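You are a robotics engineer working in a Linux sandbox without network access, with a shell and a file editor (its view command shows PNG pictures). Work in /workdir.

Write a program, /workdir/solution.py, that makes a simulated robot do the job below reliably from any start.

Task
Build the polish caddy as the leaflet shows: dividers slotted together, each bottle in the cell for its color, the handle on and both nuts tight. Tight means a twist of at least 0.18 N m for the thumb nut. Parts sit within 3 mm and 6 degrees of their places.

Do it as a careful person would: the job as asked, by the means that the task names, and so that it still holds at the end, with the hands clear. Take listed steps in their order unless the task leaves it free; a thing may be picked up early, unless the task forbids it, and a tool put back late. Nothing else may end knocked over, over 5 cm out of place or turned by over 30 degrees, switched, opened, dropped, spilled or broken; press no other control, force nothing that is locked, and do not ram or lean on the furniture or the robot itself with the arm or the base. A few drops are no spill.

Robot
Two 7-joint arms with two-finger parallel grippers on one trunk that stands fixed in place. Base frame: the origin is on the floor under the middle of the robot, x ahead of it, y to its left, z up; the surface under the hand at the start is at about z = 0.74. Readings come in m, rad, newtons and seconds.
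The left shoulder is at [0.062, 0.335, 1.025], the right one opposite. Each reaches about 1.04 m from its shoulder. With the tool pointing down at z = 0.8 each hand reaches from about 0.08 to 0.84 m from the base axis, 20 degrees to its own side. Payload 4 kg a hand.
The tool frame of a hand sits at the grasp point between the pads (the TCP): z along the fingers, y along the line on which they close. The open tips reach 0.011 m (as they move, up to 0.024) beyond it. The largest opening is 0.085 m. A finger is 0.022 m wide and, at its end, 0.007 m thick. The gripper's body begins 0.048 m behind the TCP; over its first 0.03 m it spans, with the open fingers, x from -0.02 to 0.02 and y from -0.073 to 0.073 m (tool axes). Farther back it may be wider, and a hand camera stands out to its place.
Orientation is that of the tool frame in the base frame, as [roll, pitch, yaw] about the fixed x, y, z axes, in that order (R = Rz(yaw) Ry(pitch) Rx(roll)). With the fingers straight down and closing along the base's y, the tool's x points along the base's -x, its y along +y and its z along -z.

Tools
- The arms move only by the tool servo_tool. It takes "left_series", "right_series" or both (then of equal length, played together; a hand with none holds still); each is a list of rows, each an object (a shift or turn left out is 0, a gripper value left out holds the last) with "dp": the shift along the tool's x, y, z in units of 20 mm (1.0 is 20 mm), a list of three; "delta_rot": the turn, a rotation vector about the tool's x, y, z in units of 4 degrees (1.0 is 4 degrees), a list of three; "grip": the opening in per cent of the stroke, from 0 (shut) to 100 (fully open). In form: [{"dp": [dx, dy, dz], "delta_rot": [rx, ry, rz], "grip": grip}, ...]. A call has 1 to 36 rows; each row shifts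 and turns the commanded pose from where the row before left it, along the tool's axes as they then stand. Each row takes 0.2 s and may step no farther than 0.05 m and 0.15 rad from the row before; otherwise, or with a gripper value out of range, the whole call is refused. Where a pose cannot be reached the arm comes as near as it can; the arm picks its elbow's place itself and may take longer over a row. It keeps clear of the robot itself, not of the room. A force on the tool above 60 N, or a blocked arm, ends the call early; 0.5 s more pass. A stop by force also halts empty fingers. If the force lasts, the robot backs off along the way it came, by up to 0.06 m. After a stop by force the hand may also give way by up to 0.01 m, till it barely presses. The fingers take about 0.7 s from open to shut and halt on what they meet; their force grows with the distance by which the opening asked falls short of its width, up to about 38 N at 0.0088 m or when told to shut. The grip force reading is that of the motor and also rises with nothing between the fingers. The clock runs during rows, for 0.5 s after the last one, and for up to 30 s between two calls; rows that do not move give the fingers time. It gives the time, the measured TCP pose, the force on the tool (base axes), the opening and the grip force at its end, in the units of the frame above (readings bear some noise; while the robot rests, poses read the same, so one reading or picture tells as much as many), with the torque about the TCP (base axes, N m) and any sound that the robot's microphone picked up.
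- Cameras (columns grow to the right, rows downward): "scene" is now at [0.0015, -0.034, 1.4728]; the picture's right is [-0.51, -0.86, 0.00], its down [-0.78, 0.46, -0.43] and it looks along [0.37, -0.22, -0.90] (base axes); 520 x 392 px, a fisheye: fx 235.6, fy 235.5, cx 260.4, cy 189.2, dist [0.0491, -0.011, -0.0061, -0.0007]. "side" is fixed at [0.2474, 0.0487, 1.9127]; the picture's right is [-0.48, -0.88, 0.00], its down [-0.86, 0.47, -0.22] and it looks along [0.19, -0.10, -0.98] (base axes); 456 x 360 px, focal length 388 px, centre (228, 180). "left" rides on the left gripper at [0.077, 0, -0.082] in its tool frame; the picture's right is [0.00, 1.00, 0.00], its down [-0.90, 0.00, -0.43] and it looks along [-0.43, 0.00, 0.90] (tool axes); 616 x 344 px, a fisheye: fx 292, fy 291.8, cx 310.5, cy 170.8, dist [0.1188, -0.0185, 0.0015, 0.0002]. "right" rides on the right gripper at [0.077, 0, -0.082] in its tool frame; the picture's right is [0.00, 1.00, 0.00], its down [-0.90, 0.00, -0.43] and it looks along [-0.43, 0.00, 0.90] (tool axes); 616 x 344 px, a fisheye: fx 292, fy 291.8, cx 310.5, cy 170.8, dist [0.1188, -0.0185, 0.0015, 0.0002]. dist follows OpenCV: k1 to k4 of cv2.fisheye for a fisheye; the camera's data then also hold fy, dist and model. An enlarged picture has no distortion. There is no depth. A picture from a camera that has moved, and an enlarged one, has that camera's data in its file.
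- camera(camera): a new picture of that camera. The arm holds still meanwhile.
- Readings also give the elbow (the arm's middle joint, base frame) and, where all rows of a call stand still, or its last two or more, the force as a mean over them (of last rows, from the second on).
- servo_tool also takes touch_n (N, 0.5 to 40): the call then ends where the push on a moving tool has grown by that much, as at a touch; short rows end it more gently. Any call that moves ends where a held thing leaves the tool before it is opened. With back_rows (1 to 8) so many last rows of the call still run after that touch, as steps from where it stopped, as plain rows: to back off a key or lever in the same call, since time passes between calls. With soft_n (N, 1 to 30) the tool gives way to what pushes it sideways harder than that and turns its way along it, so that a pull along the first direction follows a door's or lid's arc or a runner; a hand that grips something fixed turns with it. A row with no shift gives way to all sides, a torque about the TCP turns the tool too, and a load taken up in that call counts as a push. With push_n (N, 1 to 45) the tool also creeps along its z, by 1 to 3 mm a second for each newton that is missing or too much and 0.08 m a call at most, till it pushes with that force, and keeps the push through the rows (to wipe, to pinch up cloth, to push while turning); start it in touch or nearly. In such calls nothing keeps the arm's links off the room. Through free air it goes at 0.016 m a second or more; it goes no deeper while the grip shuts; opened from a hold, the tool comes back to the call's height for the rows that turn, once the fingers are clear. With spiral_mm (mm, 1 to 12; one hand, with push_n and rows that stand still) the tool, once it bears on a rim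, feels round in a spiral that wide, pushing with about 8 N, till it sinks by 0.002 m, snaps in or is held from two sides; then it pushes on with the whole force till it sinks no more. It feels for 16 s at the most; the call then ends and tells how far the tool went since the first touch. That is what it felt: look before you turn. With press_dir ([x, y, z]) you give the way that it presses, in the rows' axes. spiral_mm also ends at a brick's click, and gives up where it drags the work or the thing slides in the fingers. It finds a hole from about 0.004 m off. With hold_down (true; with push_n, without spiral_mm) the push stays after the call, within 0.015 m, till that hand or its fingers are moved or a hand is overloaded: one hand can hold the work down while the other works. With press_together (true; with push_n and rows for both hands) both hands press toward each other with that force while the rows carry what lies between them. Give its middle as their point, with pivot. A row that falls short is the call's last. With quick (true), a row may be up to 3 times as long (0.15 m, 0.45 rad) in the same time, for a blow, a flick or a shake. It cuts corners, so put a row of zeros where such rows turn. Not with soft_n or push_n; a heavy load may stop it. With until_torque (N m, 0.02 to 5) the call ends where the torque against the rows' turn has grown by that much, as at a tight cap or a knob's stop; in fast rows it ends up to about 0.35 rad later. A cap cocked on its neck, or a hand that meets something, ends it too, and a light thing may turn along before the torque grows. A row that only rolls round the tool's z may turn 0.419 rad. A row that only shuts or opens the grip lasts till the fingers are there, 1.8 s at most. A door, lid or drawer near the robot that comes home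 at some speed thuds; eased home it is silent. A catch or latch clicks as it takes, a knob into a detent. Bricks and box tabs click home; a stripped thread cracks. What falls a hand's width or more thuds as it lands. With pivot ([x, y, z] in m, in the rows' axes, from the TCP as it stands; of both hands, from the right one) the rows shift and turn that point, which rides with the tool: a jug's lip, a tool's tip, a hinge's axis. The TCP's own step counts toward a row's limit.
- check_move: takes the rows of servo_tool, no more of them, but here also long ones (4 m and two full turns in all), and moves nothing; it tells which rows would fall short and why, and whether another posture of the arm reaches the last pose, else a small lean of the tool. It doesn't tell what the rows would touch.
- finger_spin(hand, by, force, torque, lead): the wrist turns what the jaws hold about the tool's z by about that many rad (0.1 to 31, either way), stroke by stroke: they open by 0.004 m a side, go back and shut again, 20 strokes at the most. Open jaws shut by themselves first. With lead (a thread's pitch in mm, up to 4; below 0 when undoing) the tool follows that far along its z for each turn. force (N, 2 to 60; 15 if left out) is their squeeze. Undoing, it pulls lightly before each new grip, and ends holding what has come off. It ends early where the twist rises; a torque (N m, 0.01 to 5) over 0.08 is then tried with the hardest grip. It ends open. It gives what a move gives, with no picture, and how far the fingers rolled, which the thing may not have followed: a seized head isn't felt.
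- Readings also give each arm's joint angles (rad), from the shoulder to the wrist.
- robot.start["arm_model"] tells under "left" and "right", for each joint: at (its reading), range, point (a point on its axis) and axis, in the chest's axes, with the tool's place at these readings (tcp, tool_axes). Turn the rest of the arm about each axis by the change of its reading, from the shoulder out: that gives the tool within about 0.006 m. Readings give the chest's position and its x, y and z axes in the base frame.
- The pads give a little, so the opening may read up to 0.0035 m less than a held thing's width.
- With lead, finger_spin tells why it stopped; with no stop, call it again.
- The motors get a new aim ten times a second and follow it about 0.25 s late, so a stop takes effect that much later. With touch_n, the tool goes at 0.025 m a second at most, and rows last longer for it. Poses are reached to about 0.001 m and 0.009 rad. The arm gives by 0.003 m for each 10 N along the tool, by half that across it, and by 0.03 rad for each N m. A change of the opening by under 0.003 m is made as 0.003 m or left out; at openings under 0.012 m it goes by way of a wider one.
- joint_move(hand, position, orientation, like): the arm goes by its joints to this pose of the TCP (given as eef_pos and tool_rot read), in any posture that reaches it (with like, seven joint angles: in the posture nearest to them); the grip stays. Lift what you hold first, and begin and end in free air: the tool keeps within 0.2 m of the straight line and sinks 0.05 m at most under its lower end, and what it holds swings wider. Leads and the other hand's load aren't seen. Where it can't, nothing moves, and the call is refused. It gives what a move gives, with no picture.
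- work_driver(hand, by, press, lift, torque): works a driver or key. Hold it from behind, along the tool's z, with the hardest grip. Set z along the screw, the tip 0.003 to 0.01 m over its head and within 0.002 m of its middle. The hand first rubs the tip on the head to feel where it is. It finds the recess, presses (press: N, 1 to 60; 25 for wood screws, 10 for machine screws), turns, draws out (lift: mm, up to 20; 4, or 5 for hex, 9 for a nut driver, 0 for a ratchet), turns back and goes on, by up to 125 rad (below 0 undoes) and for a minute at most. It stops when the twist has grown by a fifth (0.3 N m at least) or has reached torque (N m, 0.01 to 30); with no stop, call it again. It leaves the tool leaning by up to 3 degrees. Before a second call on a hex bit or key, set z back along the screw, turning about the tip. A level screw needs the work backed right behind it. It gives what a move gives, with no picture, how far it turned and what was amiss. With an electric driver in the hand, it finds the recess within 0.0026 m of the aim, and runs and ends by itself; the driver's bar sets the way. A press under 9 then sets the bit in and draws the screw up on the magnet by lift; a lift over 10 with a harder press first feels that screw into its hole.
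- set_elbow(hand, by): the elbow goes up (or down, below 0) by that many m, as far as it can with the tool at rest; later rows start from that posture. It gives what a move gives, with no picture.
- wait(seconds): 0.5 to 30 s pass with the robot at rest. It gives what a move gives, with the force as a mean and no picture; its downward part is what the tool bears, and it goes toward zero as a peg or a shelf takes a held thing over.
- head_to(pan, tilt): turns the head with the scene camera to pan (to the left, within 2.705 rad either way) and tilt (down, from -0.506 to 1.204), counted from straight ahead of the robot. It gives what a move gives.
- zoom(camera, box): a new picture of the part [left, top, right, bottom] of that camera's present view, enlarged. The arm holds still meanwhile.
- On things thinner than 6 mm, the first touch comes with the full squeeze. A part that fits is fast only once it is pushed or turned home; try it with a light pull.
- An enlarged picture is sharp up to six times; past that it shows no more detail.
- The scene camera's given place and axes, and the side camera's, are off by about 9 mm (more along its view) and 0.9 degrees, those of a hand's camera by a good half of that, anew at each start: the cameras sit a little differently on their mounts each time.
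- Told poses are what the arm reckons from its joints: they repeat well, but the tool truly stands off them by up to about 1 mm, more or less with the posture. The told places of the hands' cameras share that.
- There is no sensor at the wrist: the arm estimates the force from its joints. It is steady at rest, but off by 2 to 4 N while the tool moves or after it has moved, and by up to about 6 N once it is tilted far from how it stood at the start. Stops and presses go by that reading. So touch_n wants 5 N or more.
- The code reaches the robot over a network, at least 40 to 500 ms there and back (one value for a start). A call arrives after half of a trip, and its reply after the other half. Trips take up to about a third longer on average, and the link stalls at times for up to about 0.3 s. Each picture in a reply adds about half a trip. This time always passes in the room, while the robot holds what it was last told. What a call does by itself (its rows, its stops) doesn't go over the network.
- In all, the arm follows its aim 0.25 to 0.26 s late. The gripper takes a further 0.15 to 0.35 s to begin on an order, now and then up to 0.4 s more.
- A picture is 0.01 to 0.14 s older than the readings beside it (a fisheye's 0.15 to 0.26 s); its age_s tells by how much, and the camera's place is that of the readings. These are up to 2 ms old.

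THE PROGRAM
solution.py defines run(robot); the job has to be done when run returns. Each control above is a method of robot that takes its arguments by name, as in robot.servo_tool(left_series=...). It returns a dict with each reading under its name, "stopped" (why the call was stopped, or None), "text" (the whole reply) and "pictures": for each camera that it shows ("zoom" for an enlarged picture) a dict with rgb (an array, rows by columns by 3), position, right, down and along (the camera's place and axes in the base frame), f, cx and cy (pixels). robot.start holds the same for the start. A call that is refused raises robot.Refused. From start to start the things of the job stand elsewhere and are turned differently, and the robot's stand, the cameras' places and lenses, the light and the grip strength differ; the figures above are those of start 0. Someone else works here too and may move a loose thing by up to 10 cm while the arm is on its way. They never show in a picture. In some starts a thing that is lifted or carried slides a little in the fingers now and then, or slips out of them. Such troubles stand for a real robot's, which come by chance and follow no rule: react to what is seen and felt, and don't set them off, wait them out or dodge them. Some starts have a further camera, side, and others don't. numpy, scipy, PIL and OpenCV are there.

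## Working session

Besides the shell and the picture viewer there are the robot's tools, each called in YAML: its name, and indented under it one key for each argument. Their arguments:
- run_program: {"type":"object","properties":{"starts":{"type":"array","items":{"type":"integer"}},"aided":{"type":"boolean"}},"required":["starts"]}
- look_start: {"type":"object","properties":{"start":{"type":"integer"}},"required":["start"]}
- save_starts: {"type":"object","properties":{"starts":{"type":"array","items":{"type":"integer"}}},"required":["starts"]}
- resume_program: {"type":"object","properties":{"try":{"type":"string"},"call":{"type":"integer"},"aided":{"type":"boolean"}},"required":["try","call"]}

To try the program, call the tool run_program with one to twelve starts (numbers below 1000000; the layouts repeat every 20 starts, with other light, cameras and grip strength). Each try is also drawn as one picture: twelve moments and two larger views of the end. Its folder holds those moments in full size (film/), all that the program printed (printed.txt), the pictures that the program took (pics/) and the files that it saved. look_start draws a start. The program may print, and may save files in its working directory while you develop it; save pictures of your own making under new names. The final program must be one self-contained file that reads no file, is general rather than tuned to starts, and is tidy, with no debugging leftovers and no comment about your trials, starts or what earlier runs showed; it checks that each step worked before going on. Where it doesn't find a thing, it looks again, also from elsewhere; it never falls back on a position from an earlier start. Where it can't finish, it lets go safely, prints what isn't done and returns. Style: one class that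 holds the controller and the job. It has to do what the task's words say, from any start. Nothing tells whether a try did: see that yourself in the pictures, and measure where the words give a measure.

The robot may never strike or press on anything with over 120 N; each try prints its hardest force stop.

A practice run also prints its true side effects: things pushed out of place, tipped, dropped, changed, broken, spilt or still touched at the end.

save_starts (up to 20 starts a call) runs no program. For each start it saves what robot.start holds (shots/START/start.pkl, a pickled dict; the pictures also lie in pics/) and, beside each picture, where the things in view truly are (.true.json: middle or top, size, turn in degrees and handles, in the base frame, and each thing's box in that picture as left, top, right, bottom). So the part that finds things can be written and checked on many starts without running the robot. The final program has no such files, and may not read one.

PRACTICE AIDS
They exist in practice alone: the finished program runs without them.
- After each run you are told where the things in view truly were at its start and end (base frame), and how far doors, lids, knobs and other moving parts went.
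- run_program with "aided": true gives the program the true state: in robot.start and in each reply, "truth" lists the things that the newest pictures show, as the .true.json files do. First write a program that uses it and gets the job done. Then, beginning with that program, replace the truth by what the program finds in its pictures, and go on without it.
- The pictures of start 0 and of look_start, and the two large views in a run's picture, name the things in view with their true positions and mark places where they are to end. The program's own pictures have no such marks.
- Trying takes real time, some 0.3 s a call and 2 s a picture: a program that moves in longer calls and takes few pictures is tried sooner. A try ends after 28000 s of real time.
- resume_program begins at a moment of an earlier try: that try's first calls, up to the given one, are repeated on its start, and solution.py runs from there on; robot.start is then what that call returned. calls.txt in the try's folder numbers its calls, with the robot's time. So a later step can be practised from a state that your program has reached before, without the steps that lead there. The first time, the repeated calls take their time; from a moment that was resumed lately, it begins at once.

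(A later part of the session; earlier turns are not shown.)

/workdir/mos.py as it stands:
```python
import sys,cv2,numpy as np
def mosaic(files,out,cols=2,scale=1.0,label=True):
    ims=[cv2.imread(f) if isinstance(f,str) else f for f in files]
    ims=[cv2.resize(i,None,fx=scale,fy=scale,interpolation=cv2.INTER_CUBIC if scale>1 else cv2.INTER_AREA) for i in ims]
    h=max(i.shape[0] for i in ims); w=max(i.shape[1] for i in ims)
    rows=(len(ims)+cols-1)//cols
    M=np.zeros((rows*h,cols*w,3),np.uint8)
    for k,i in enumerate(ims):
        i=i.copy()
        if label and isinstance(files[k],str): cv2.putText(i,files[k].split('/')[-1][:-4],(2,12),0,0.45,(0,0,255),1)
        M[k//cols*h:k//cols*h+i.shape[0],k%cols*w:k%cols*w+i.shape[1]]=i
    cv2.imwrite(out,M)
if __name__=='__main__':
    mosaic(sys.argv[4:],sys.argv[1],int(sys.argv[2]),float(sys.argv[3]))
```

```bash
cd /workdir && ls runs | tail -25 && grep -nE "gauge|insert|PLAN|INJECT|ASIDE" runs/039_start70/log.txt | head -70
```

```text
036_start116
036_start117
036_start118
036_start119
037_start113
038_start62
038_start63
038_start64
038_start65
038_start66
038_start67
038_start68
038_start69
038_start70
038_start71
039_start62
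039_start63
039_start64
039_start65
039_start66
039_start67
039_start68
039_start69
039_start70
039_start71
25:PLAN #52 t77 long divider at (565.8,233.8,8.0,-67.3) left g5/9 w3 lean 10 effort 3.4 
29:INJECT long divider here 0.00 (567.4,231.4,90.0,-67.0)
34:PLAN #78 t130 long divider at (563.7,220.4,10.6,-67.3) left g4/9 w3 lean 20 effort 5.3 
38:  [8] #95 gauge ok base 0.89/1014 [ 0.04 -0.53 -0.07  0.07] body 0.91/268 [0.99 0.58 0.7  0.1  0.72 0.51] rel [ 1.52 -0.13 63.07 -0.1  -0.75 -0.65]
42:  [9] #102 gauge ok base 0.87/1069 [ 0.05  0.1  -0.06  0.01] body 0.90/299 [ 0.05 -0.    0.05 -0.05  0.19  0.06] rel [-0.32  0.6  33.2  -0.05 -0.01 -0.25]
49:  [10] #112 gauge ok base 0.87/1086 [-0.4  -0.06 -0.04  0.03] body 0.88/288 [-0.06 -0.    0.27 -0.06 -0.08  0.01] rel [ 0.4   0.22 19.67 -0.1   0.06 -0.23]
51:  #113 insert True height -0.7
52:  [11] #119 gauge ok base 0.87/1236 [ 0.28  0.03 -0.08  0.03] body 0.62/391 [-0.22 -0.13 -0.3  -0.14  0.21  0.28] rel [-0.51 -0.16 -0.22 -0.13  0.16  0.25]
58:PLAN #128 t226 short divider 1 at (551.4,102.7,8.0,-71.0) left g4/18 w3 lean 0 effort 4.7 
62:  [16] #145 gauge ok base 0.86/1157 [ 0.56 -0.24 -0.02 -0.02] body 0.36/175 [ 1.41  0.75 -1.19  0.07 -0.15  0.26] rel [ 1.78 -1.   65.51  0.03  0.29 -0.38]
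66:  [17] #152 gauge FAIL base 0.78/1116 [-0.22 -0.04  0.02  0.04] body 0.30/200 [-0.79  0.   -0.69 -0.03  0.01  0.16] rel [-0.35 -0.16 32.82  0.05  0.06 -0.3 ]
67:  #152 insert False height 32.9
68:  [18] #157 gauge ok base 0.85/1176 [0.   0.35 0.   0.09] body 0.36/172 [-0.08  0.06 -0.1  -0.08 -0.02 -0.04] rel [-0.69  0.18 63.85 -0.01  0.07 -0.31]
72:  [19] #164 gauge ok base 0.79/1118 [ 0.03 -0.44  0.   -0.12] body 0.31/194 [-1.38  0.04 -0.69 -0.08 -0.13  0.06] rel [-1.5  -0.36 34.24 -0.19 -0.2   0.16]
83:  [20] #178 gauge ok base 0.80/1082 [ 0.05 -0.14  0.02 -0.01] body 0.35/194 [-1.33 -0.12  0.77  0.11 -1.68  0.06] rel [-1.33  0.25 23.12 -0.32  1.41 -0.01]
84:  #178 insert False height 23.1
85:  [21] #183 gauge ok base 0.85/1160 [ 0.22  0.04 -0.    0.01] body 0.37/171 [-0.76 -0.05 -0.08 -0.13 -0.53 -0.04] rel [-3.68  0.35 58.66 -0.35  1.94 -0.04]
89:  [22] #190 gauge ok base 0.79/1069 [-0.4   0.17  0.04  0.01] body 0.35/207 [ 0.73  0.01 -0.73 -0.11 -0.02  0.14] rel [ 1.71 -0.75 33.74 -0.22 -0.39 -0.14]
101:  [23] #204 gauge ok base 0.81/1065 [ 0.39 -0.06  0.02  0.04] body 0.38/194 [-1.84  0.01  0.7   0.38 -0.14  0.1 ] rel [-0.92 -0.54 24.1   0.16  0.15  0.08]
102:  #204 insert False height 24.2
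103:  [24] #209 gauge ok base 0.85/1149 [-0.53  0.3  -0.    0.04] body 0.44/161 [-0.73  0.01 -0.37 -0.07 -0.55 -0.03] rel [-2.74 -0.23 63.91  0.09  0.7   0.07]
107:  [25] #216 gauge ok base 0.82/1062 [ 0.45 -0.4   0.   -0.01] body 0.43/179 [-1.81  0.   -0.86  0.01  0.13  0.04] rel [-1.   -0.37 33.35  0.01 -0.29  0.04]
119:  [26] #230 gauge ok base 0.83/1091 [-0.1  -0.01  0.03 -0.01] body 0.38/185 [-0.76 -0.08  0.81  0.18 -0.56  0.05] rel [-0.92 -0.31 24.38  0.22  0.44 -0.1 ]
120:  #230 insert False height 24.4
121:  [27] #235 gauge ok base 0.86/1154 [-0.12  0.2   0.    0.02] body 0.44/191 [ 0.39 -0.05  0.14 -0.06  0.07 -0.01] rel [-0.88 -0.   63.8   0.17  0.37 -0.11]
125:  [28] #242 gauge ok base 0.81/1068 [ 0.07 -0.06  0.02  0.01] body 0.41/201 [-0.32  0.1  -0.78  0.02  0.1  -0.01] rel [-0.36  0.19 33.76  0.19 -0.13 -0.12]
137:  [29] #256 gauge ok base 0.84/1076 [ 0.17 -0.06  0.03 -0.01] body 0.35/186 [-1.02 -0.08  0.59 -0.02 -0.13 -0.05] rel [-1.27  0.5  24.56  0.1  -0.02 -0.06]
138:  #256 insert False height 24.6
139:  [30] #261 gauge ok base 0.86/1148 [-0.19 -0.01 -0.01  0.  ] body 0.48/161 [-0.45  0.03 -0.04 -0.07 -0.18 -0.06] rel [-1.73  1.25 63.61  0.05  0.18 -0.01]
143:  [31] #268 gauge ok base 0.82/1072 [-0.15 -0.03 -0.   -0.04] body 0.46/183 [-1.5   0.12 -0.89  0.08 -0.08 -0.05] rel [-2.47 -1.18 33.19 -0.43 -0.26  0.05]
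155:  [32] #282 gauge ok base 0.83/1097 [ 0.2   0.02  0.03 -0.03] body 0.36/176 [-0.36 -0.03  0.8   0.12 -1.05 -0.1 ] rel [-2.06 -0.14 24.13  0.1   1.29  0.11]
156:  #282 insert False height 24.2
157:  [33] #287 gauge ok base 0.86/1145 [-0.24 -0.04  0.    0.02] body 0.73/141 [-4.29 -0.03 -0.16 -0.17 -0.03 -0.04] rel [-6.63  0.31 63.97 -0.06  1.33  0.12]
161:  [34] #294 gauge ok base 0.82/1173 [0.07 0.06 0.   0.09] body 0.80/169 [-0.36 -0.14 -0.09 -0.    0.25  0.09] rel [ 0.58  0.33 33.72  0.24  0.09 -0.33]
168:  [35] #304 gauge ok base 0.84/1167 [-0.01 -0.25  0.01 -0.09] body 0.76/175 [-0.29  0.04 -0.26  0.07  1.69 -0.  ] rel [ 1.71 -0.57 23.15  0.16 -2.01  0.22]
169:  #304 insert False height 23.2
171:PLAN #312 t388 short divider 1 at (401.0,474.2,351.3,99.6) left g4/18 w3 lean 35 effort 3.3 
172:  [37] #318 gauge ok base 0.87/1154 [ 0.41 -0.43 -0.01  0.02] body 0.75/177 [ 0.45  0.03  0.01 -0.02 -0.01  0.11] rel [ 1.38  0.84 64.01  0.13 -0.2  -0.36]
176:  [38] #325 gauge ok base 0.83/1189 [-0.13  0.02  0.01 -0.04] body 0.81/163 [-0.38 -0.13  0.08 -0.17  0.16  0.09] rel [-0.02 -0.54 33.18 -0.51 -0.26 -0.45]
181:  [39] #333 gauge ok base 0.85/1164 [-0.01 -0.06  0.01  0.  ] body 0.71/182 [-0.06  0.02 -0.06  0.26 -0.19 -0.05] rel [ 0.46 -0.04 20.72  0.22 -0.19  0.1 ]
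184:  #334 insert False height 20.8
185:  [40] #339 gauge ok base 0.86/1163 [-0.07  0.08 -0.01  0.08] body 0.77/177 [ 0.25  0.04 -0.06  0.04  0.18  0.07] rel [ 0.42 -0.32 63.38  0.39  0.22  0.01]
189:  [41] #346 gauge ok base 0.83/1188 [ 0.33  0.07 -0.02 -0.04] body 0.83/161 [-0.17 -0.07  0.01 -0.2   0.03 -0.09] rel [-0.69  1.01 33.02  0.07 -0.28  0.13]
200:  [42] #360 gauge ok base 0.85/1154 [-0.02 -0.11 -0.02  0.01] body 0.71/184 [-0.05  0.13 -0.03  0.17 -0.2  -0.05] rel [-0.3   0.2  20.63  0.03  0.21  0.17]
203:  #361 insert False height 20.8
204:  [43] #366 gauge ok base 0.85/1146 [-0.12  0.03  0.02  0.01] body 0.74/155 [ 0.18 -0.05  0.3  -0.34  0.15 -0.1 ] rel [ 0.02  0.4  63.2  -0.34 -0.05  0.3 ]
208:  [44] #373 gauge ok base 0.84/1174 [ 0.16 -0.13  0.01  0.02] body 0.78/165 [-0.25 -0.08 -0.13 -0.12  0.18 -0.03] rel [ 0.28  0.12 33.13  0.05 -0.29 -0.25]
219:  [45] #387 gauge ok base 0.84/1163 [-0.09 -0.14  0.    0.02] body 0.74/174 [-0.09  0.   -0.11  0.19  0.24 -0.07] rel [ 2.31 -0.72 24.01  0.13 -0.94  0.32]
220:  #387 insert False height 24.0
221:  [46] #392 gauge ok base 0.84/1249 [ 0.25  0.1   0.01 -0.03] body 0.72/166 [0.21 0.05 0.23 0.01 0.11 0.04] rel [ 1.74 -0.56 60.45  0.15 -0.48  0.2 ]
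225:  [47] #399 gauge ok base 0.84/1183 [-0.19 -0.13 -0.02  0.  ] body 0.79/169 [-0.1  -0.01 -0.1  -0.29  0.13  0.02] rel [ 0.5  -0.47 33.48 -0.54 -0.49  0.15]
232:  [48] #409 gauge ok base 0.84/1084 [0.12 0.19 0.02 0.03] body 0.72/168 [-0.05  0.01 -0.22  0.22 -0.15 -0.04] rel [-0.45 -0.28 20.76  0.19  0.47  0.19]
235:  #410 insert False height 20.8
236:  [49] #415 gauge ok base 0.85/1147 [-0.17  0.06  0.   -0.03] body 0.72/155 [0.24 0.03 0.11 0.05 0.05 0.08] rel [-0.73 -1.08 63.19  0.24  0.32  0.14]
240:  [50] #422 gauge ok base 0.83/1187 [-0.09  0.1  -0.   -0.01] body 0.81/163 [-0.26 -0.08  0.08 -0.15  0.06  0.04] rel [-0.2   0.18 33.15 -0.44 -0.15  0.08]
251:  [51] #436 gauge ok base 0.84/1078 [ 0.48 -0.1   0.   -0.01] body 0.71/167 [ 0.1   0.06 -0.29  0.06 -0.08 -0.06] rel [-0.46  0.09 20.71  0.26  0.17  0.3 ]
254:  #437 insert False height 20.8
255:  [52] #442 gauge ok base 0.85/1144 [-0.27 -0.05  0.01  0.  ] body 0.72/158 [ 0.12  0.03  0.33 -0.    0.07 -0.04] rel [-0.51 -0.11 63.08  0.26  0.21  0.38]
259:  [53] #449 gauge ok base 0.83/1190 [ 0.02  0.1  -0.01  0.02] body 0.80/163 [-0.04 -0.02  0.03 -0.15  0.04 -0.03] rel [-0.81 -0.12 33.14 -0.39 -0.29 -0.09]
265:  [54] #458 gauge ok base 0.85/1197 [ 0.1  -0.01 -0.04  0.05] body 0.69/174 [ 0.14 -0.05 -0.08  0.29 -2.02  0.17] rel [-1.58  0.15 23.07  0.16  1.96  0.23]
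266:  #458 insert False height 23.0
267:  [55] #463 gauge ok base 0.86/1151 [ 0.05  0.02  0.01 -0.06] body 0.74/156 [ 0.2   0.13  0.24  0.07 -0.11 -0.07] rel [-1.7   0.57 60.51  0.34  1.91  0.32]
271:  [56] #470 gauge ok base 0.83/1178 [-0.32 -0.17  0.   -0.01] body 0.76/165 [-0.18 -0.13 -0.09 -0.07  0.05  0.04] rel [ 0.94 -0.17 33.04 -0.14 -0.09 -0.03]
282:  [57] #484 gauge ok base 0.84/1168 [0.11 0.13 0.01 0.03] body 0.77/174 [-0.19  0.01 -0.21  0.18  0.97 -0.02] rel [ 1.75 -0.75 23.56  0.05 -1.47  0.09]
283:  #484 insert False height 23.6
284:  ASIDE
285:PLAN #492 t538 short divider 1 at (397.5,473.9,350.4,100.3) left g4/18 w3 lean 36 effort 203.9 stop (397.9,34.9,35.4,-79.7) tilt 36 1s
292:PLAN #510 t567 short divider 1 at (398.4,35.0,0.0,-78.6) right g4/18 w3 lean 0 effort 4.6 
296:  [63] #528 gauge ok base 0.90/1202 [ 0.08 -1.44 -0.02 -0.04] body 0.77/191 [ 0.06  0.17 -1.1  -0.03  0.37  0.04] rel [ 0.41 -1.18 65.35 -0.2   0.03 -0.  ]
300:  [64] #535 gauge ok base 0.88/1126 [-0.18  0.03 -0.   -0.  ] body 0.76/196 [ 0.06 -0.03  0.26 -0.02  0.12  0.04] rel [ 0.02  0.32 33.15 -0.2  -0.15 -0.04]
```

```bash
cd /workdir && cat src/e_find.py && cat ld.py && cat gb.py | head -40
```

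```text
    # ---- Finding things on the table ----

    @staticmethod
    def raster(view):
        """The column and row of each pixel."""
        return np.dstack(np.indices(view.rgb.shape[:2], np.int16)[::-1])

    def underlay(self, view):
        """For each pixel, the point of the table's plane that lies behind it."""
        rays = (self.raster(view) - view.centre) / view.f @ view.pose[:3, :2].T + view.pose[:3, 2]
        rays *= (TABLE - view.pose[2, 3]) / np.minimum(rays[..., 2:], -1e-3)
        return np.float32(rays + view.pose[:3, 3])

    def balance(self, view):
        """Notes where a picture could show the table, and its tints as under even, white light."""
        spots = self.underlay(view)[..., :2]
        view.ground = ((spots > (GRID_X[0] - 0.04, GRID_Y[0])) & (spots < (GRID_X[-1], GRID_Y[-1]))).all(2)
        middle = np.float32(np.clip((spots - (0.55, -0.1)) / (0.35, 0.65), -1, 1))
        uv = self.raster(view)[5::10, 5::10].reshape(-1, 2)
        bare = self.nearest(view, uv, self.solids(view, list(self.things.values()) + view.arms))[0] < 0
        bare &= (np.abs(middle[uv[:, 1], uv[:, 0]]) < 1).all(1)
        u, v = uv[bare if bare.sum() > 40 else slice(None)].T
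        rgb = np.float32(cv2.GaussianBlur(view.rgb, (0, 0), 0.8)) + 1
        rgb *= 140 / np.median(rgb[v, u], axis=0)
        terms = np.dstack([np.ones_like(rgb[..., 0]), middle, middle ** 2, middle.prod(2)])
        light, slope = np.log(rgb[v, u] / 140), np.zeros(6)
        for _ in range(6):
            weighted = terms[v, u].T / (1 + (((light.T - terms[v, u] @ slope) / 0.1) ** 2).mean(0)) ** 2
            slope = np.linalg.solve(weighted @ terms[v, u] + 3 * np.eye(6), weighted @ light.mean(1))
        view.tints = self.tint(rgb / np.exp(np.clip(terms @ np.float32(slope), -0.3, 0.3))[..., None])

    def likeness(self, view, stuff):
        """For each pixel, how much it looks like this material and unlike the table."""
        if view.tints is None:
            self.balance(view)
        rivals = ["table"] + ["walnut"] * (stuff in ("red", "orange", "brass"))
        own, *rivals = ((view.tints - self.tint(COLOURS[name])) ** 2 for name in [stuff] + rivals)
        nearer = np.min([(rival - own) @ np.float32([0.12, 0.08, 0.03]) ** -2 for rival in rivals], axis=0)
        alike = np.exp(-0.5 * own @ np.float32([0.35, 0.16, 0.16]) ** -2) * (0.5 + 0.5 * np.tanh(nearer / 4))
        return cv2.morphologyEx(alike, cv2.MORPH_CLOSE, np.ones((31, 31))) if stuff == "paper" else alike

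    def evidence(self, view, stuff, others):
        """The likeness to a material where the table could be seen in the picture, and a mask of those pixels."""
        covered = np.zeros(view.rgb.shape[:2], np.uint8)
        for solid in self.solids(view, others + view.arms):
            if solid.depth.min() > 0.01:
                cv2.fillConvexPoly(covered, cv2.convexHull(np.int32(solid.uv)), 1)
        likeness = self.likeness(view, stuff)
        clear = np.float32(np.pad((view.ground * (1 - widen(covered, 1)))[1:-1, 1:-1], 1))
        return np.dstack([likeness * clear, clear])

    def peaks(self, views, evidence, clouds, hull, postures, free):
        """Poses on the table at which the points of each material meet its colour in the pictures."""
        pad, layers, found = 64, {}, []

        def layer(stuff, level):
            """The mean likeness in all views over the grid at one height."""
            if (stuff, level) not in layers:
                grid = np.stack(np.broadcast_arrays(GRID_X[:, None], GRID_Y, TABLE + level * CELL), 2)
                total = sum(self.sample(image, self.pixels(view, grid)[0])
                            for view, image in zip(views, evidence[stuff]))
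                layers[stuff, level] = np.pad(total[..., 0] / np.maximum(total[..., 1], 1), pad, "edge")
            return layers[stuff, level]

        def agreement(stuff, marks):
            marks = marks[::len(marks) // 64 + 1] + (pad, pad, 0)
            return sum(layer(stuff, level)[i:i + len(GRID_X), j:j + len(GRID_Y)] for i, j, level in marks) / len(marks)

        for posture in postures:
            marks = {stuff: np.round(place(posture, points) / CELL).astype(int) for stuff, points in clouds.items()}
            hidden = np.zeros((2 * pad, 2 * pad), np.uint8)  # the table under and behind the thing
            shadow = place(posture, hull) @ [[0, 1], [1, 0], [0, 0.7]]
            cv2.fillConvexPoly(hidden, cv2.convexHull(np.int32(shadow / CELL + pad)), 1)
            around = np.pad(np.argwhere(widen(hidden, 5) > widen(hidden, 2)) - pad, ((0, 0), (0, 1)))
            scores = [agreement(stuff, points) - 1.5 * agreement(stuff, around) for stuff, points in marks.items()]
            score = free * np.maximum(scores, 0).prod(0) ** (1 / len(scores))
            tops = np.argwhere((score >= cv2.dilate(score, np.ones((7, 7)))) & (score > 0.06))
            found += [(score[i, j], pose((GRID_X[i], GRID_Y[j], TABLE)) @ posture) for i, j in tops]
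        return [frame for _, frame in sorted(found, key=lambda entry: -entry[0])[:80]]

    def contrast(self, views, evidence, clouds, hull, frame):
        """How much more the pictures show the thing's colours inside its outline than round it."""
        inside, outside = np.zeros((2, 2, len(clouds)))
        star = np.array([(np.cos(angle), np.sin(angle)) for angle in np.arange(8) * np.pi / 4])
        for k, view in enumerate(views):
            uv, depth = self.pixels(view, place(frame, hull))
            if depth.min() > 0.03:
                grown = uv[:, None] + star * 7 * MM * view.f / depth.mean()
                ring = cv2.convexHull(np.float32(grown).reshape(-1, 2))[:, 0]
                marks = np.cumsum(np.linalg.norm(ring - np.roll(ring, 1, 0), axis=1))
                ring = np.dstack([np.interp(np.linspace(0, marks[-1], 64), marks, u, period=marks[-1]) for u in ring.T])
                for j, (stuff, points) in enumerate(clouds.items()):
                    within = self.pixels(view, place(frame, points[None]))[0]
                    inside[:, j] += self.sample(evidence[stuff][k], within).mean((0, 1))
                    outside[:, j] += self.sample(evidence[stuff][k], ring).mean((0, 1))
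        return np.mean(inside[0] / np.maximum(inside[1], 0.8) - 2 * outside[0] / np.maximum(outside[1], 0.1))

    def assembly(self, thing):
        """A thing as one body with the parts that sit on it."""
        riders = [moved(part.pieces, part.offset) for part in self.parts if part.on is thing]
        return Record(pieces=sum(riders, thing.pieces), pose=thing.pose, play=play((20, 20, 0), (0, 0, 8)))

    def others(self, *things):
        """All known things but these and the parts that sit on them."""
        return [other for other in self.things.values()
                if not any(other is thing or other.on is thing for thing in things)]

    def note(self, thing, frame):
        """Notes where a thing stands, and with it the parts that sit on it."""
        thing.pose, self.things[thing.name] = frame, thing
        for part in self.parts:
            if part.on is thing:
                self.note(part, frame @ part.offset)

    def attach(self, part, carrier, offset):
        part.on, part.offset = carrier, offset
        self.note(part, carrier.pose @ offset)

    def forget(self, part):
        """Notes that a part is not known to be where it was."""
        part.on = None
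        self.things.pop(part.name, None)

    def settle(self, views, thing, frame, reach):
        """The thing's assembly, fitted to the pictures from this pose on; it slides and turns on the table only."""
        level = flat(frame)
        trial = self.assembly(thing)
        trial.pieces, trial.pose = moved(trial.pieces, np.linalg.inv(level) @ frame), level
        self.fit([copy(view) for view in views], [trial], self.others(thing), np.geomspace(reach, 1.5 * MM, 5))
        trial.pose = trial.pose @ np.linalg.inv(level) @ frame
        return trial

    def locate(self, views, thing):
        """Searches for a thing, standing or fallen, whichever is likelier first; tells whether it is found."""
        ways = [self.scan] * bool(thing.postures) + [self.rummage] * (thing.former is not None)
        return any(way(views, thing) for way in (ways if thing.name in self.things else ways[::-1]))

    def scan(self, views, thing):
        """Notes a thing where it fits the pictures best, standing on the table; tells whether it does anywhere."""
        others, pieces = self.others(thing), self.assembly(thing).pieces
        clouds, hull = samples(pieces, 200, 0.08), corners(pieces)
        evidence = {stuff: [self.evidence(view, stuff, others) for view in views] for stuff in clouds}
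        contrast = partial(self.contrast, views, evidence, clouds, hull)
        frames = self.peaks(views, evidence, clouds, hull, thing.postures, relief(others, GRID_X, GRID_Y) < MM)
        tried, merit, best = [], 0.1, None
        for frame in sorted(frames, key=contrast, reverse=True)[:8]:
            frame = climb(contrast, frame, np.abs(hull).max())
            if merit < 0.3 and all(np.abs(place(frame - other, hull)).max() > 0.008 for other in tried):
                tried.append(frame)
                trial = self.settle(views, thing, frame, 14 * MM)
                colour = max(contrast(trial.pose), 0.2 * (trial.seen > 600))  # a long outline speaks for itself
                if (value := colour * trial.match * min(trial.seen / 40, 1)) > merit and trial.match > 0.45:
                    merit, best = value, trial
        if best:
            self.note(thing, best.pose)
        return best is not None

    def confirm(self, views, thing, reach, least):
        """Tells whether a thing still stands about where it was, and notes its place anew."""
        trial = self.settle(views, thing, thing.pose, reach)
        if there := trial.seen > 20 and trial.match > least:
            self.note(thing, trial.pose)
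        return there
import sys,glob,pickle,re,time,os
from solution import *
import solution as S
def load(f):
    c=object.__new__(S.CaddyBuilder); vars(c).update(pickle.load(open('/workdir/runs/'+f,'rb')))
    old=c.parts; c.parts=make_parts(c.rack,c.strip)
    for p,o in zip(c.parts,old):
        for k in 'pose on offset former done slack threaded'.split(): setattr(p,k,getattr(o,k))
        if p.name in c.things: c.things[p.name]=p
    c.state={}; c.held={}; c.balked=[]; c.chance=np.random.default_rng(0)
    return c
def tilt(f): return np.degrees(np.arccos(np.clip(f[2,2],-1,1)))
def say(c,part):
    t=time.time(); p=c.plan(part,False)
    if p.effort==np.inf: print(part.name,'NONE',f'{time.time()-t:.0f}s'); return p
    print(part.name,p.hand,f'toll {p.grasp.toll:.0f} w{p.grasp.width*1e3:.0f} lean {tilt(-part.pose@p.turn@p.grasp.pose):.0f} effort {p.effort:.1f}','direct' if p.put.stop is None else 'handover' if p.put.partner else 'stop',f'{time.time()-t:.0f}s'); return p
# offline gauge benchmark helpers
import pickle,sys,glob,re,copy,time,os
SRC=os.environ.get('SRC','src')
exec(''.join(open(f).read() for f in sorted(glob.glob(SRC+'/[a-y]*_*.py'))))
np.set_printoptions(precision=2,suppress=True,linewidth=220)
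def mm(v): v=np.array(v,float); return np.r_[v[:3]/MM,v[3:]/DEG].round(2)
C=CaddyBuilder.__new__(CaddyBuilder)
def load(run,n): return pickle.load(open(f'runs/{run}/{n:03d}.pkl','rb'))
def show(edges,things,out,scale=1.5):
    ims=[]
    for e in edges:
        im=cv2.resize(np.ascontiguousarray(e.view.rgb[:,:,::-1]),None,fx=scale,fy=scale,interpolation=cv2.INTER_CUBIC)
        uv=C.slopes(e,things)[1]
        for a,b,s,t in zip(uv,e.target,e.strength,e.trust):
            a=tuple(np.int32((a+.5)*scale*16-8)); b=tuple(np.int32((b+.5)*scale*16-8))
            if s>0.2: cv2.line(im,a,b,(0,0,255),1,cv2.LINE_AA,4)
            cv2.circle(im,a,20,(255,0,255) if s<.2 else (0,255,0) if t>.5 else (0,255,255),-1,cv2.LINE_AA,4)
        ims.append(cv2.resize(im,(900,900)))
    cv2.imwrite(out,np.hstack(ims))
def gauges(run):
    """(n, name, stage, base shift, body shift, rel, outcome) from a log"""
    out=[]; name=None; seq=[]
    for l in open(f'runs/{run}/log.txt'):
        if l.startswith('PLAN'): name=re.search(r't\d+ (.*?) at',l)[1]; seq=[]
        m=re.match(r'\s+\[(\d+)\] #\d+ gauge (\w+) base ([\d.]+)/(\d+) \[(.*?)\] body ([\d.]+)/(\d+) \[(.*?)\] rel \[(.*?)\]',l)
        if m:
            g=Record(run=run,n=int(m[1]),name=name,ok=m[2]=='ok',bm=float(m[3]),base=np.array(m[5].split(),float),pm=float(m[6]),body=np.array(m[8].split(),float),rel=np.array(m[9].split(),float),stage=len(seq)+1,res=None,prev=seq[-1] if seq else None)
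            g.kind=[k for k in('long','short','bottle','handle','nut') if k in name][0]
            seq.append(g); out.append(g)
        if ' insert ' in l:
            for g in seq: g.res='True' in l; g.h=float(l.split()[-1])
            seq=[]
        if l.startswith('  sits'):
            for g in seq: g.stage='s'; g.res='True' in l
            seq=[]
    return out
RUNS=[f'029_start{i}' for i in range(40,52) if i!=49]
```

```bash
cd /workdir && ls runs/039_start70 | grep -E "^0(16|39|42|45)" && python3 mos.py /tmp/m.jpg 1 1.0 runs/039_start70/016_*.jpg runs/039_start70/039_*.jpg && sed -n 172,186p runs/039_start70/log.txt
```

```text
016.pkl
016_gauge_short_divider_1.jpg
039.pkl
039_gauge_short_divider_1.jpg
042.pkl
042_gauge_short_divider_1.jpg
045.pkl
045_gauge_short_divider_1.jpg
  [37] #318 gauge ok base 0.87/1154 [ 0.41 -0.43 -0.01  0.02] body 0.75/177 [ 0.45  0.03  0.01 -0.02 -0.01  0.11] rel [ 1.38  0.84 64.01  0.13 -0.2  -0.36]
      lower [ 0.46 -0.11  0.03  0.13  0.08 -0.09]
      lower [-0.82 -0.04 -0.23  0.13  0.08 -0.09]
      lower [ 0.18  0.2   0.12 -0.41  0.02  0.37]
  [38] #325 gauge ok base 0.83/1189 [-0.13  0.02  0.01 -0.04] body 0.81/163 [-0.38 -0.13  0.08 -0.17  0.16  0.09] rel [-0.02 -0.54 33.18 -0.51 -0.26 -0.45]
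      lower [-0.15 -0.15  0.64  0.08 -0.26 -0.09]
      lower [ 0.1  -0.16 -0.44  0.08 -0.26 -0.09]
      lower [ 0.01 -0.06 -0.45 -0.04  0.26 -0.09]
      lower [ 0.42  0.02 -0.63 -0.05  0.37 -0.03]
  [39] #333 gauge ok base 0.85/1164 [-0.01 -0.06  0.01  0.  ] body 0.71/182 [-0.06  0.02 -0.06  0.26 -0.19 -0.05] rel [ 0.46 -0.04 20.72  0.22 -0.19  0.1 ]
     #334 t414 left z76.4 hd-3 w2.9 F[-0.6, 0.3, 2.8] T[-0.02, -0.21, 0.08] stopped in row 3 (left hand): the force on the tool changed by as much as was asked; the commanded pose now lies on the row's line, as far along as th 
      lower [  2.18   0.43 -25.73   0.35  -0.32  -0.14]
  #334 insert False height 20.8
  [40] #339 gauge ok base 0.86/1163 [-0.07  0.08 -0.01  0.08] body 0.77/177 [ 0.25  0.04 -0.06  0.04  0.18  0.07] rel [ 0.42 -0.32 63.38  0.39  0.22  0.01]
      lower [-0.36  0.21  0.05 -0.27  0.24  0.41]
```

View /tmp/m.jpg

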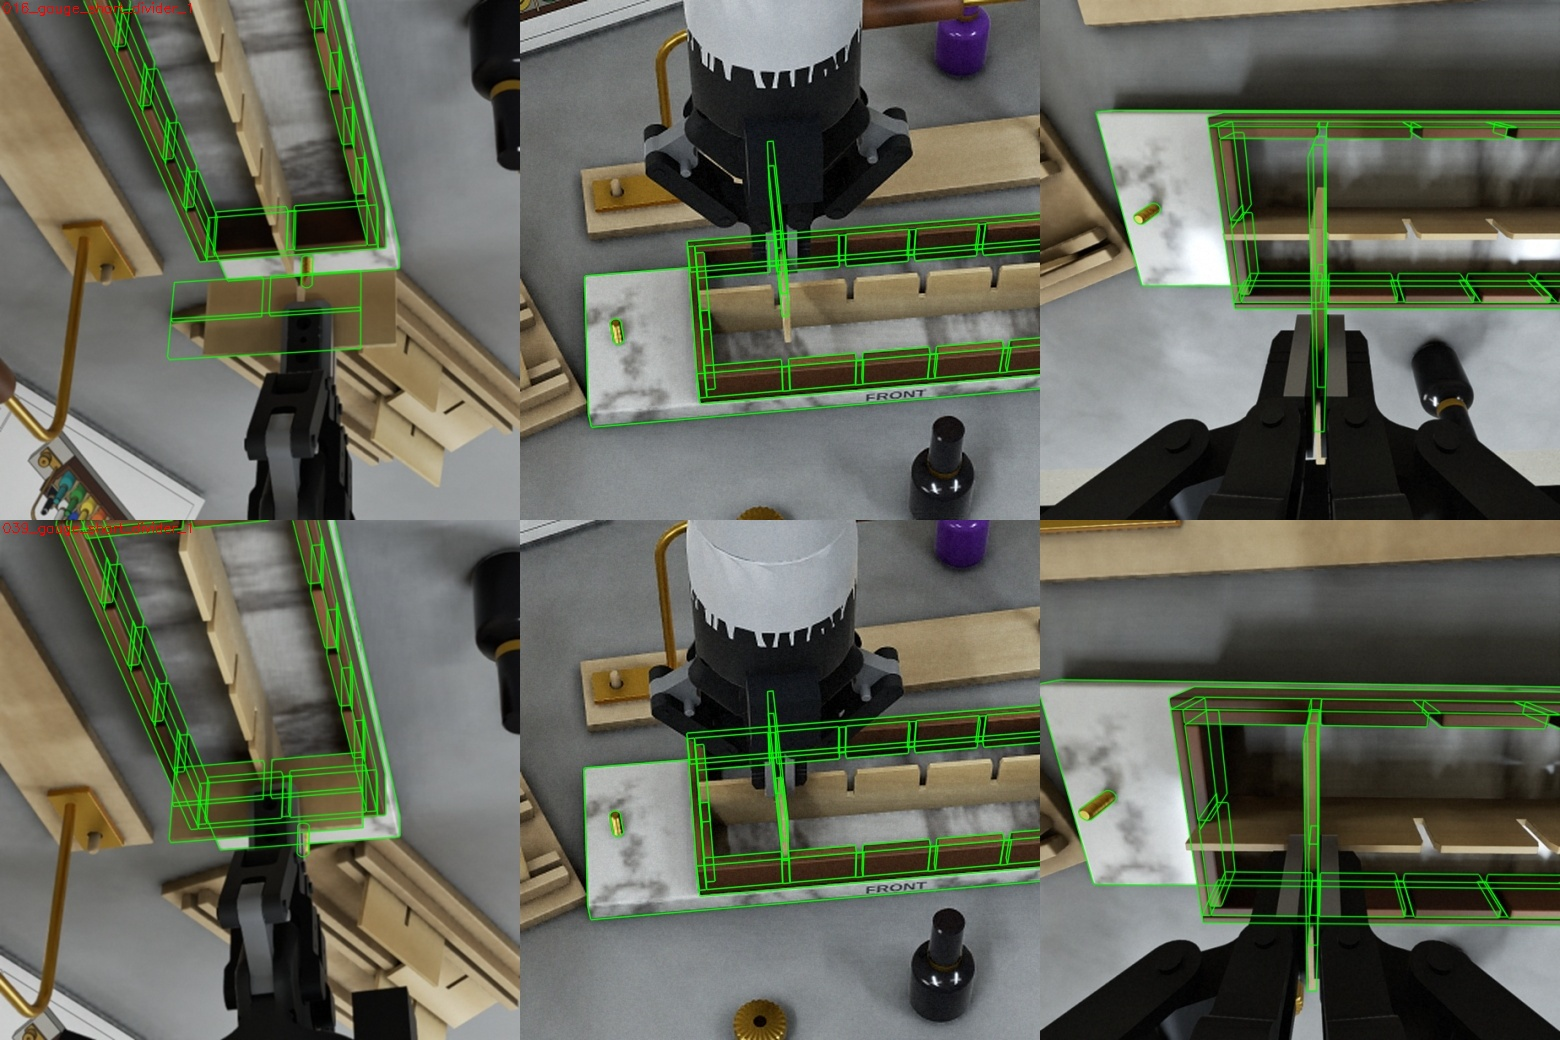

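```bash
cd /workdir && cat src/g_plan.py && sed -n 1,60p src/a_head.py
```

```text
    # ---- Choosing hands and grasps ----

    def effort(self, hand, tool, maps, width):
        """How awkward a tool pose is; infinite where the hand cannot get."""
        if -tool[2, 2] < np.cos(STEEPEST) or (twist := abs(self.twist(hand, tool))) > 165 * DEG:
            return np.inf
        if not (self.reaches(hand, tool) and self.reaches(hand, lifted(tool, 0.1))):
            return np.inf
        points = place(tool, hand_cloud(round(width, 3)))
        room = max(margin * (self.headroom(heights, points).min() > 0) for margin, heights in zip(MARGINS, maps))
        lean, stretch = np.arccos(min(-tool[2, 2], 1)), np.linalg.norm(self.outward(hand, tool)) / (UPPER_ARM + FOREARM)
        balks = sum((np.abs(between(tool, other)) < play(90, 12)).all() for other in self.balked)
        return (lean / 0.4) ** 2 + (twist / 2.2) ** 4 + 3 * stretch ** 20 + 16 / room + 8 * balks if room else np.inf

    def options(self, part, frame, maps, grasps, slack, sweep=(pose(),)):
        """For each hand and grasp that can be at a part in this pose, the least effort and the symmetry giving it."""
        found = {}
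        for hand, way in product(HANDS, grasps):
            efforts = [max(self.effort(hand, tool, maps, way.width + slack) for tool in frame @ turn @ sweep @ way.pose)
                       for turn in part.symmetries]
            if (effort := min(efforts) + way.toll) < np.inf:
                found[hand, id(way)] = Record(hand=hand, grasp=way, effort=effort,
                                              turn=part.symmetries[np.argmin(efforts)])
        return found

    def improvise(self, part, heights):
        """Grasps for a part as it lies: at each pinch, square to it or more upright, and as deep as there is room."""
        ways, points = [], cloud(part.pieces, CELL)
        for line, side, pitch in product(part.pinches, (-1, 1), (0, -20, 20, -40, 40)):
            across, width = side * part.pose[:3, :3] @ line.axis, round(line.width + part.slack, 3)
            slope = np.arcsin(np.clip(across[2], -1, 1))
            for slant in np.unique(np.clip(slope * np.array([0, 0.5, 1]), -25 * DEG, 25 * DEG)):
                turn = Rotation.from_euler("xz", (slope - slant, bearing(across) - np.pi / 2)).as_matrix()
                pad = fingertips(width) - line.width / 2 / MM * abs(np.sin(slant))
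                tool = pose(place(part.pose, line.point), turn) @ grasp(0, (0, 0, 0), pad, pitch).pose
                for depth in (8, 4, 2, 1, 0) if -tool[2, 2] > np.cos(STEEPEST) else ():
                    hold = np.linalg.inv(part.pose) @ tool @ pose((0, 0, depth * MM))
                    if (self.headroom(heights, place(part.pose @ hold, hand_cloud(width))).min() > 0.2 * MM
                            and not clashes(place(np.linalg.inv(hold), points), width, 1.5 * MM)):
                        toll, press = 5 + line.toll + 40 * slant ** 2 + 12 / (1 + depth), max(3 - depth, 0) * 0.9 * MM
                        ways.append(Record(width=line.width, pose=hold, toll=toll, press=press))
                        break
        return ways

    @staticmethod
    def pair(takes, puts):
        """The hand and grasp that suit both ends of a carry best."""
        plans = [Record(hand=take.hand, grasp=take.grasp, turn=take.turn, put=put, effort=take.effort + put.effort)
                 for key, take in takes.items() if (put := puts.get(key))]
        return min(plans, key=lambda plan: plan.effort, default=Record(effort=np.inf))

    @staticmethod
    def offer(puts, key, **put):
        if key not in puts or put["effort"] < puts[key].effort:
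            puts[key] = Record(**put)

    def free_spots(self, part):
        """Places on the bare table with room for a part, nearest to it first."""
        room = cv2.distanceTransform(np.uint8(relief(self.others(part), GRID_X, GRID_Y) == 0), cv2.DIST_L2, 5) * CELL
        spots = {(GRID_X[i], GRID_Y[j], TABLE): room[i, j] for i in range(0, 150, 8) for j in range(0, len(GRID_Y), 8)
                 if (self.bounds @ (GRID_X[i], GRID_Y[j], 1)).max() < -0.02}
        needed = min(np.ptp(corners(part.pieces), axis=0).max() / 2 + 0.06, 0.8 * max(spots.values()))
        roomy = [spot for spot in spots if spots[spot] >= needed]
        return sorted(roomy, key=lambda spot: np.linalg.norm(spot - part.pose[:3, 3]))

    def add_stops(self, part, maps, takes, puts):
        """Adds the ways on that lead over up to three stops on the table, and as a last resort any stop at all."""
        spots, points = self.free_spots(part), place(part.pose, corners(part.pieces))
        postures = [*part.stops, pose(-np.r_[points.mean(0)[:2], points[:, 2].min() - 0.01]) @ part.pose]
        frames = [pose(spot) @ posture for spot in spots[::len(spots) // 10 + 1] for posture in postures]
        grasps = {id(way): way for way in part.grasps + part.spares + [take.grasp for take in takes]}.values()
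        stops = [(frame, self.options(part, frame, maps, grasps, SNUG)) for frame in frames]
        for frame, options in stops * 3:
            onward = min(self.pair(options, puts).effort + 10, 200)
            for key, option in options.items():
                self.offer(puts, key, effort=option.effort + onward, stop=frame @ option.turn, partner=None)

    def add_handovers(self, part, maps, takes, puts):
        """Adds the ways on in which the other hand takes the part over, the two hands pointing down in a V."""
        for (key, take), put, turn in product(takes.items(), list(puts.values()), part.symmetries):
            tools = {take.hand: take.grasp.pose, put.hand: turn @ put.grasp.pose}
            if len(tools) < 2 or not -0.35 < tools["left"][:3, 2] @ tools["right"][:3, 2] < 0.5:
                continue
            widths = {way.hand: round(way.grasp.width + SNUG, 3) for way in (take, put)}
            points = place(np.linalg.inv(tools["left"]) @ tools["right"], hand_cloud(widths["right"]))
            if clashes(points, widths["left"], 4 * MM):
                continue
            left, right = (tools[hand][:3, 2] for hand in HANDS)
            upright = Rotation.align_vectors([(0, 1, 0), (0, 0, -1)], [right - left, right + left])[0].as_matrix()
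            for spin in spins(3, 90 * DEG, -30 * DEG):
                frame = pose(MEETING) @ spin @ pose(turn=upright) @ pose(-(tools["left"] + tools["right"])[:3, 3] / 2)
                effort = sum(self.effort(hand, frame @ tools[hand], maps, widths[hand]) for hand in HANDS)
                self.offer(puts, key, effort=effort + put.effort + 20, stop=frame,
                           partner=Record(hand=put.hand, grasp=put.grasp, turn=turn))

    def plan(self, part, aside):
        """How to carry a part on: to its place or, where no one grasp will do, to the other hand or to a stop."""
        maps = self.terrain(part, MARGINS)
        takes = {(hand, id(grip.grasp)): Record(hand=hand, grasp=grip.grasp, effort=0, turn=pose())
                 for hand, grip in self.held.items()}
        takes = takes or self.options(part, part.pose, maps, part.grasps + part.spares, part.slack)
        puts = self.options(part, self.base.pose @ part.goal, maps, part.grasps, SNUG, part.sweep)
        puts = {key: Record(**vars(put), stop=None) for key, put in puts.items() if not aside}
        if self.pair(takes, puts).effort > 30 and not part.threaded:
            if not self.held:
                takes.update(self.options(part, part.pose, maps, self.improvise(part, maps[0]), part.slack))
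            if not part.stops:
                self.add_handovers(part, maps, takes, puts)
            self.add_stops(part, maps, sorted(takes.values(), key=lambda take: take.effort)[:30], puts)
        return self.pair(takes, puts)

    def shifts(self, part, points, maps):
        """Level ways and distances by which a part can slide to where there is room for the fingers, best first."""
        def room(shift):
            return min(sum(self.headroom(maps[-1], pair + shift).min() > -MM for pair in fingers), 4)

        def outside(spots):
            return (self.bounds @ (*spots.mean(0)[:2], 1)).max()

        fingers, found, bare, wanted = [], [], self.terrain(part, [0])[0], 0.03 * part.shoves
        for line in part.pinches:
            if abs((across := part.pose[:3, :3] @ line.axis)[2]) < 0.75:
                lowest = place(part.pose, line.point) - (0, 0, abs(across[2]) * line.width / 2)
                fingers.append(lowest + np.outer((-1, 1), across * (1, 1, 0)) * (line.width / 2 + 0.01))
        length = np.linalg.svd(points - points.mean(0), full_matrices=False)[2][0]
        sunk, limit = min(self.headroom(bare, points).min(), 0) - 2 * MM, max(outside(points), 0.03)
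        for turn, axis in product(spins(24), (length, (part.on or self.rack).pose[:3, 0])):
            way, merits = turn[:3, :3] @ (np.cos(bearing(axis)), np.sin(bearing(axis)), 0), {}
            for distance in np.arange(10, 140, 5) * MM:
                if self.headroom(bare, spots := points + distance * way).min() < sunk or outside(spots) > limit:
                    break
                merits[distance] = room(distance * way) - 10 * abs(distance - wanted) + 2 * abs(way @ length)
            found += [(merits[distance], way, distance) for distance in sorted(merits, key=merits.get)[::-3][:3]]
        return [shift[1:] for shift in sorted(found, key=lambda shift: -shift[0])]

    def plan_stroke(self, part):
        """How shut fingers can push a part from behind to more room; None where they cannot."""
        maps, points = self.terrain(part, MARGINS), place(part.pose, cloud(part.pieces, 2 * MM))
        leans = np.array([(0, 0, 0), (0, 25, 0), (25, 0, 0), (-25, 0, 0)]) * DEG  # upright, ahead, to the sides
        for (way, distance), lean in product(self.shifts(part, points[::len(points) // 500 + 1], maps), leans):
            strokes, lean = [], place(pose(turn=(0, 0, bearing(way))), lean)
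            for aside, turn in product(np.arange(-12, 13, 4) * MM, np.arange(4) * np.pi / 2):
                track = stance(points.mean(0), bearing(way)) @ pose((0, aside, 0))
                along, across, _ = place(np.linalg.inv(track), points).T
                along = np.where(np.abs(across) < 0.012, along, 1)
                tip = (*place(track, (along.min(), 0, 0))[:2], points[along < along.min() + 5 * MM, 2].min() - 4 * MM)
                touch = stance(tip, bearing(way) + turn, lean) @ pose((0, 0, -fingertips(0) * MM))
                path = [pose(step * way) @ touch for step in np.linspace(-0.018, distance - 0.008, 12)]
                short = 1.1 * MM - min(self.headroom(maps[0], place(tool, hand_cloud(0))).min() for tool in path)
                touch, *path = (lifted(tool, max(short, 0)) for tool in [touch] + path)
                if (clashes(place(np.linalg.inv(lifted(touch, 1.3 * MM)), points), 0, 0)
                        and not clashes(place(np.linalg.inv(path[0]), points), 0, 2 * MM)):
                    strokes += [Record(hand=hand, path=path, way=way, effort=400 * (abs(aside) + max(short, 0))
                                       + max(self.effort(hand, tool, maps, 0) for tool in path)) for hand in HANDS]
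            best = min(strokes, key=lambda stroke: stroke.effort, default=None)
            if best and best.effort < np.inf:
                return best
        return None
"""Builds the polish caddy: dividers, bottles by colour, handle, two thumb nuts.

Every part is known as a few convex pieces. A part is located by fitting the outline of these
pieces to enlarged pictures; a held part is fitted together with the base that takes it, and the
hand is corrected until the two line up. Lengths are in metres, poses are 4 x 4 matrices.
"""
from contextlib import suppress
from copy import copy
from functools import lru_cache, partial
from itertools import product, takewhile
from types import SimpleNamespace as Record

import cv2
import numpy as np
from scipy.ndimage import gaussian_filter1d
from scipy.spatial import ConvexHull
from scipy.spatial.transform import Rotation

MM, DEG = 1e-3, np.pi / 180
HANDS = ("left", "right")
TABLE = 0.74
UPPER_ARM, FOREARM, WRIST, STROKE = 0.4208, 0.3144, 0.3095, 0.085
TINT = np.float32([[1, -0.5, 0.08], [0, 1, 0.08], [-1, -0.5, 0.08]])
COLOURS = {  # as they look on a table of 140 grey
    "table": (140, 140, 140), "marble": (190, 190, 195), "paper": (195, 195, 195), "robot": (30, 30, 30),
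    "walnut": (100, 66, 50), "groove": (30, 22, 18), "wood": (162, 141, 106), "brass": (125, 90, 26),
    "pink": (181, 118, 153), "purple": (74, 35, 116), "blue": (35, 62, 151), "white": (197, 196, 203),
    "black": (19, 18, 18), "red": (137, 30, 31), "orange": (178, 97, 45), "yellow": (193, 174, 67),
    "green": (52, 128, 59), "teal": (38, 135, 141)}
MAP_X, MAP_Y = np.arange(0, 1.2, MM), np.arange(-1, 0.9, MM)
CELL = 4 * MM
GRID_X, GRID_Y = np.arange(0.14, 0.98, CELL), np.arange(-0.85, 0.7, CELL)
THREAD = 1 * MM  # per turn
TIGHT = 0.2  # N m
AIMS = ((0, 0), (-1, 0), (1, 0), (-0.4, 0.7), (-0.4, -0.7), (-2, 0), (2, 0))  # of one try after another, in clearances
SNUG = 8 * MM  # how much wider than a part the fingers open where there is little room
MEETING = (0.45, 0, TABLE + 0.29)  # where one hand passes a part to the other
STEEPEST = 56 * DEG  # the most that a hand leans at a part
MARGINS = (1, 3, 5, 8, 12)  # mm of room round the hand
BACK_ROW = ("pink", "purple", "blue", "white", "black")  # from the left, as seen from the base's FRONT print
FRONT_ROW = ("red", "orange", "yellow", "green", "teal")


def pose(position=(0, 0, 0), turn=(0, 0, 0)):
    """A pose from a position and a rotation vector or matrix."""
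    matrix = np.eye(4)
    matrix[:3, :3] = turn if np.ndim(turn) == 2 else Rotation.from_rotvec(turn).as_matrix()
    matrix[:3, 3] = position
    return matrix


def poses(positions, turns):
    """A stack of poses from positions and as many rotations."""
    stack = np.tile(np.eye(4), (len(positions), 1, 1))
    stack[:, :3, :3], stack[:, :3, 3] = turns.as_matrix(), positions
    return stack


def place(frame, points):
    """Points carried by a pose, or by each of a stack of poses."""
```

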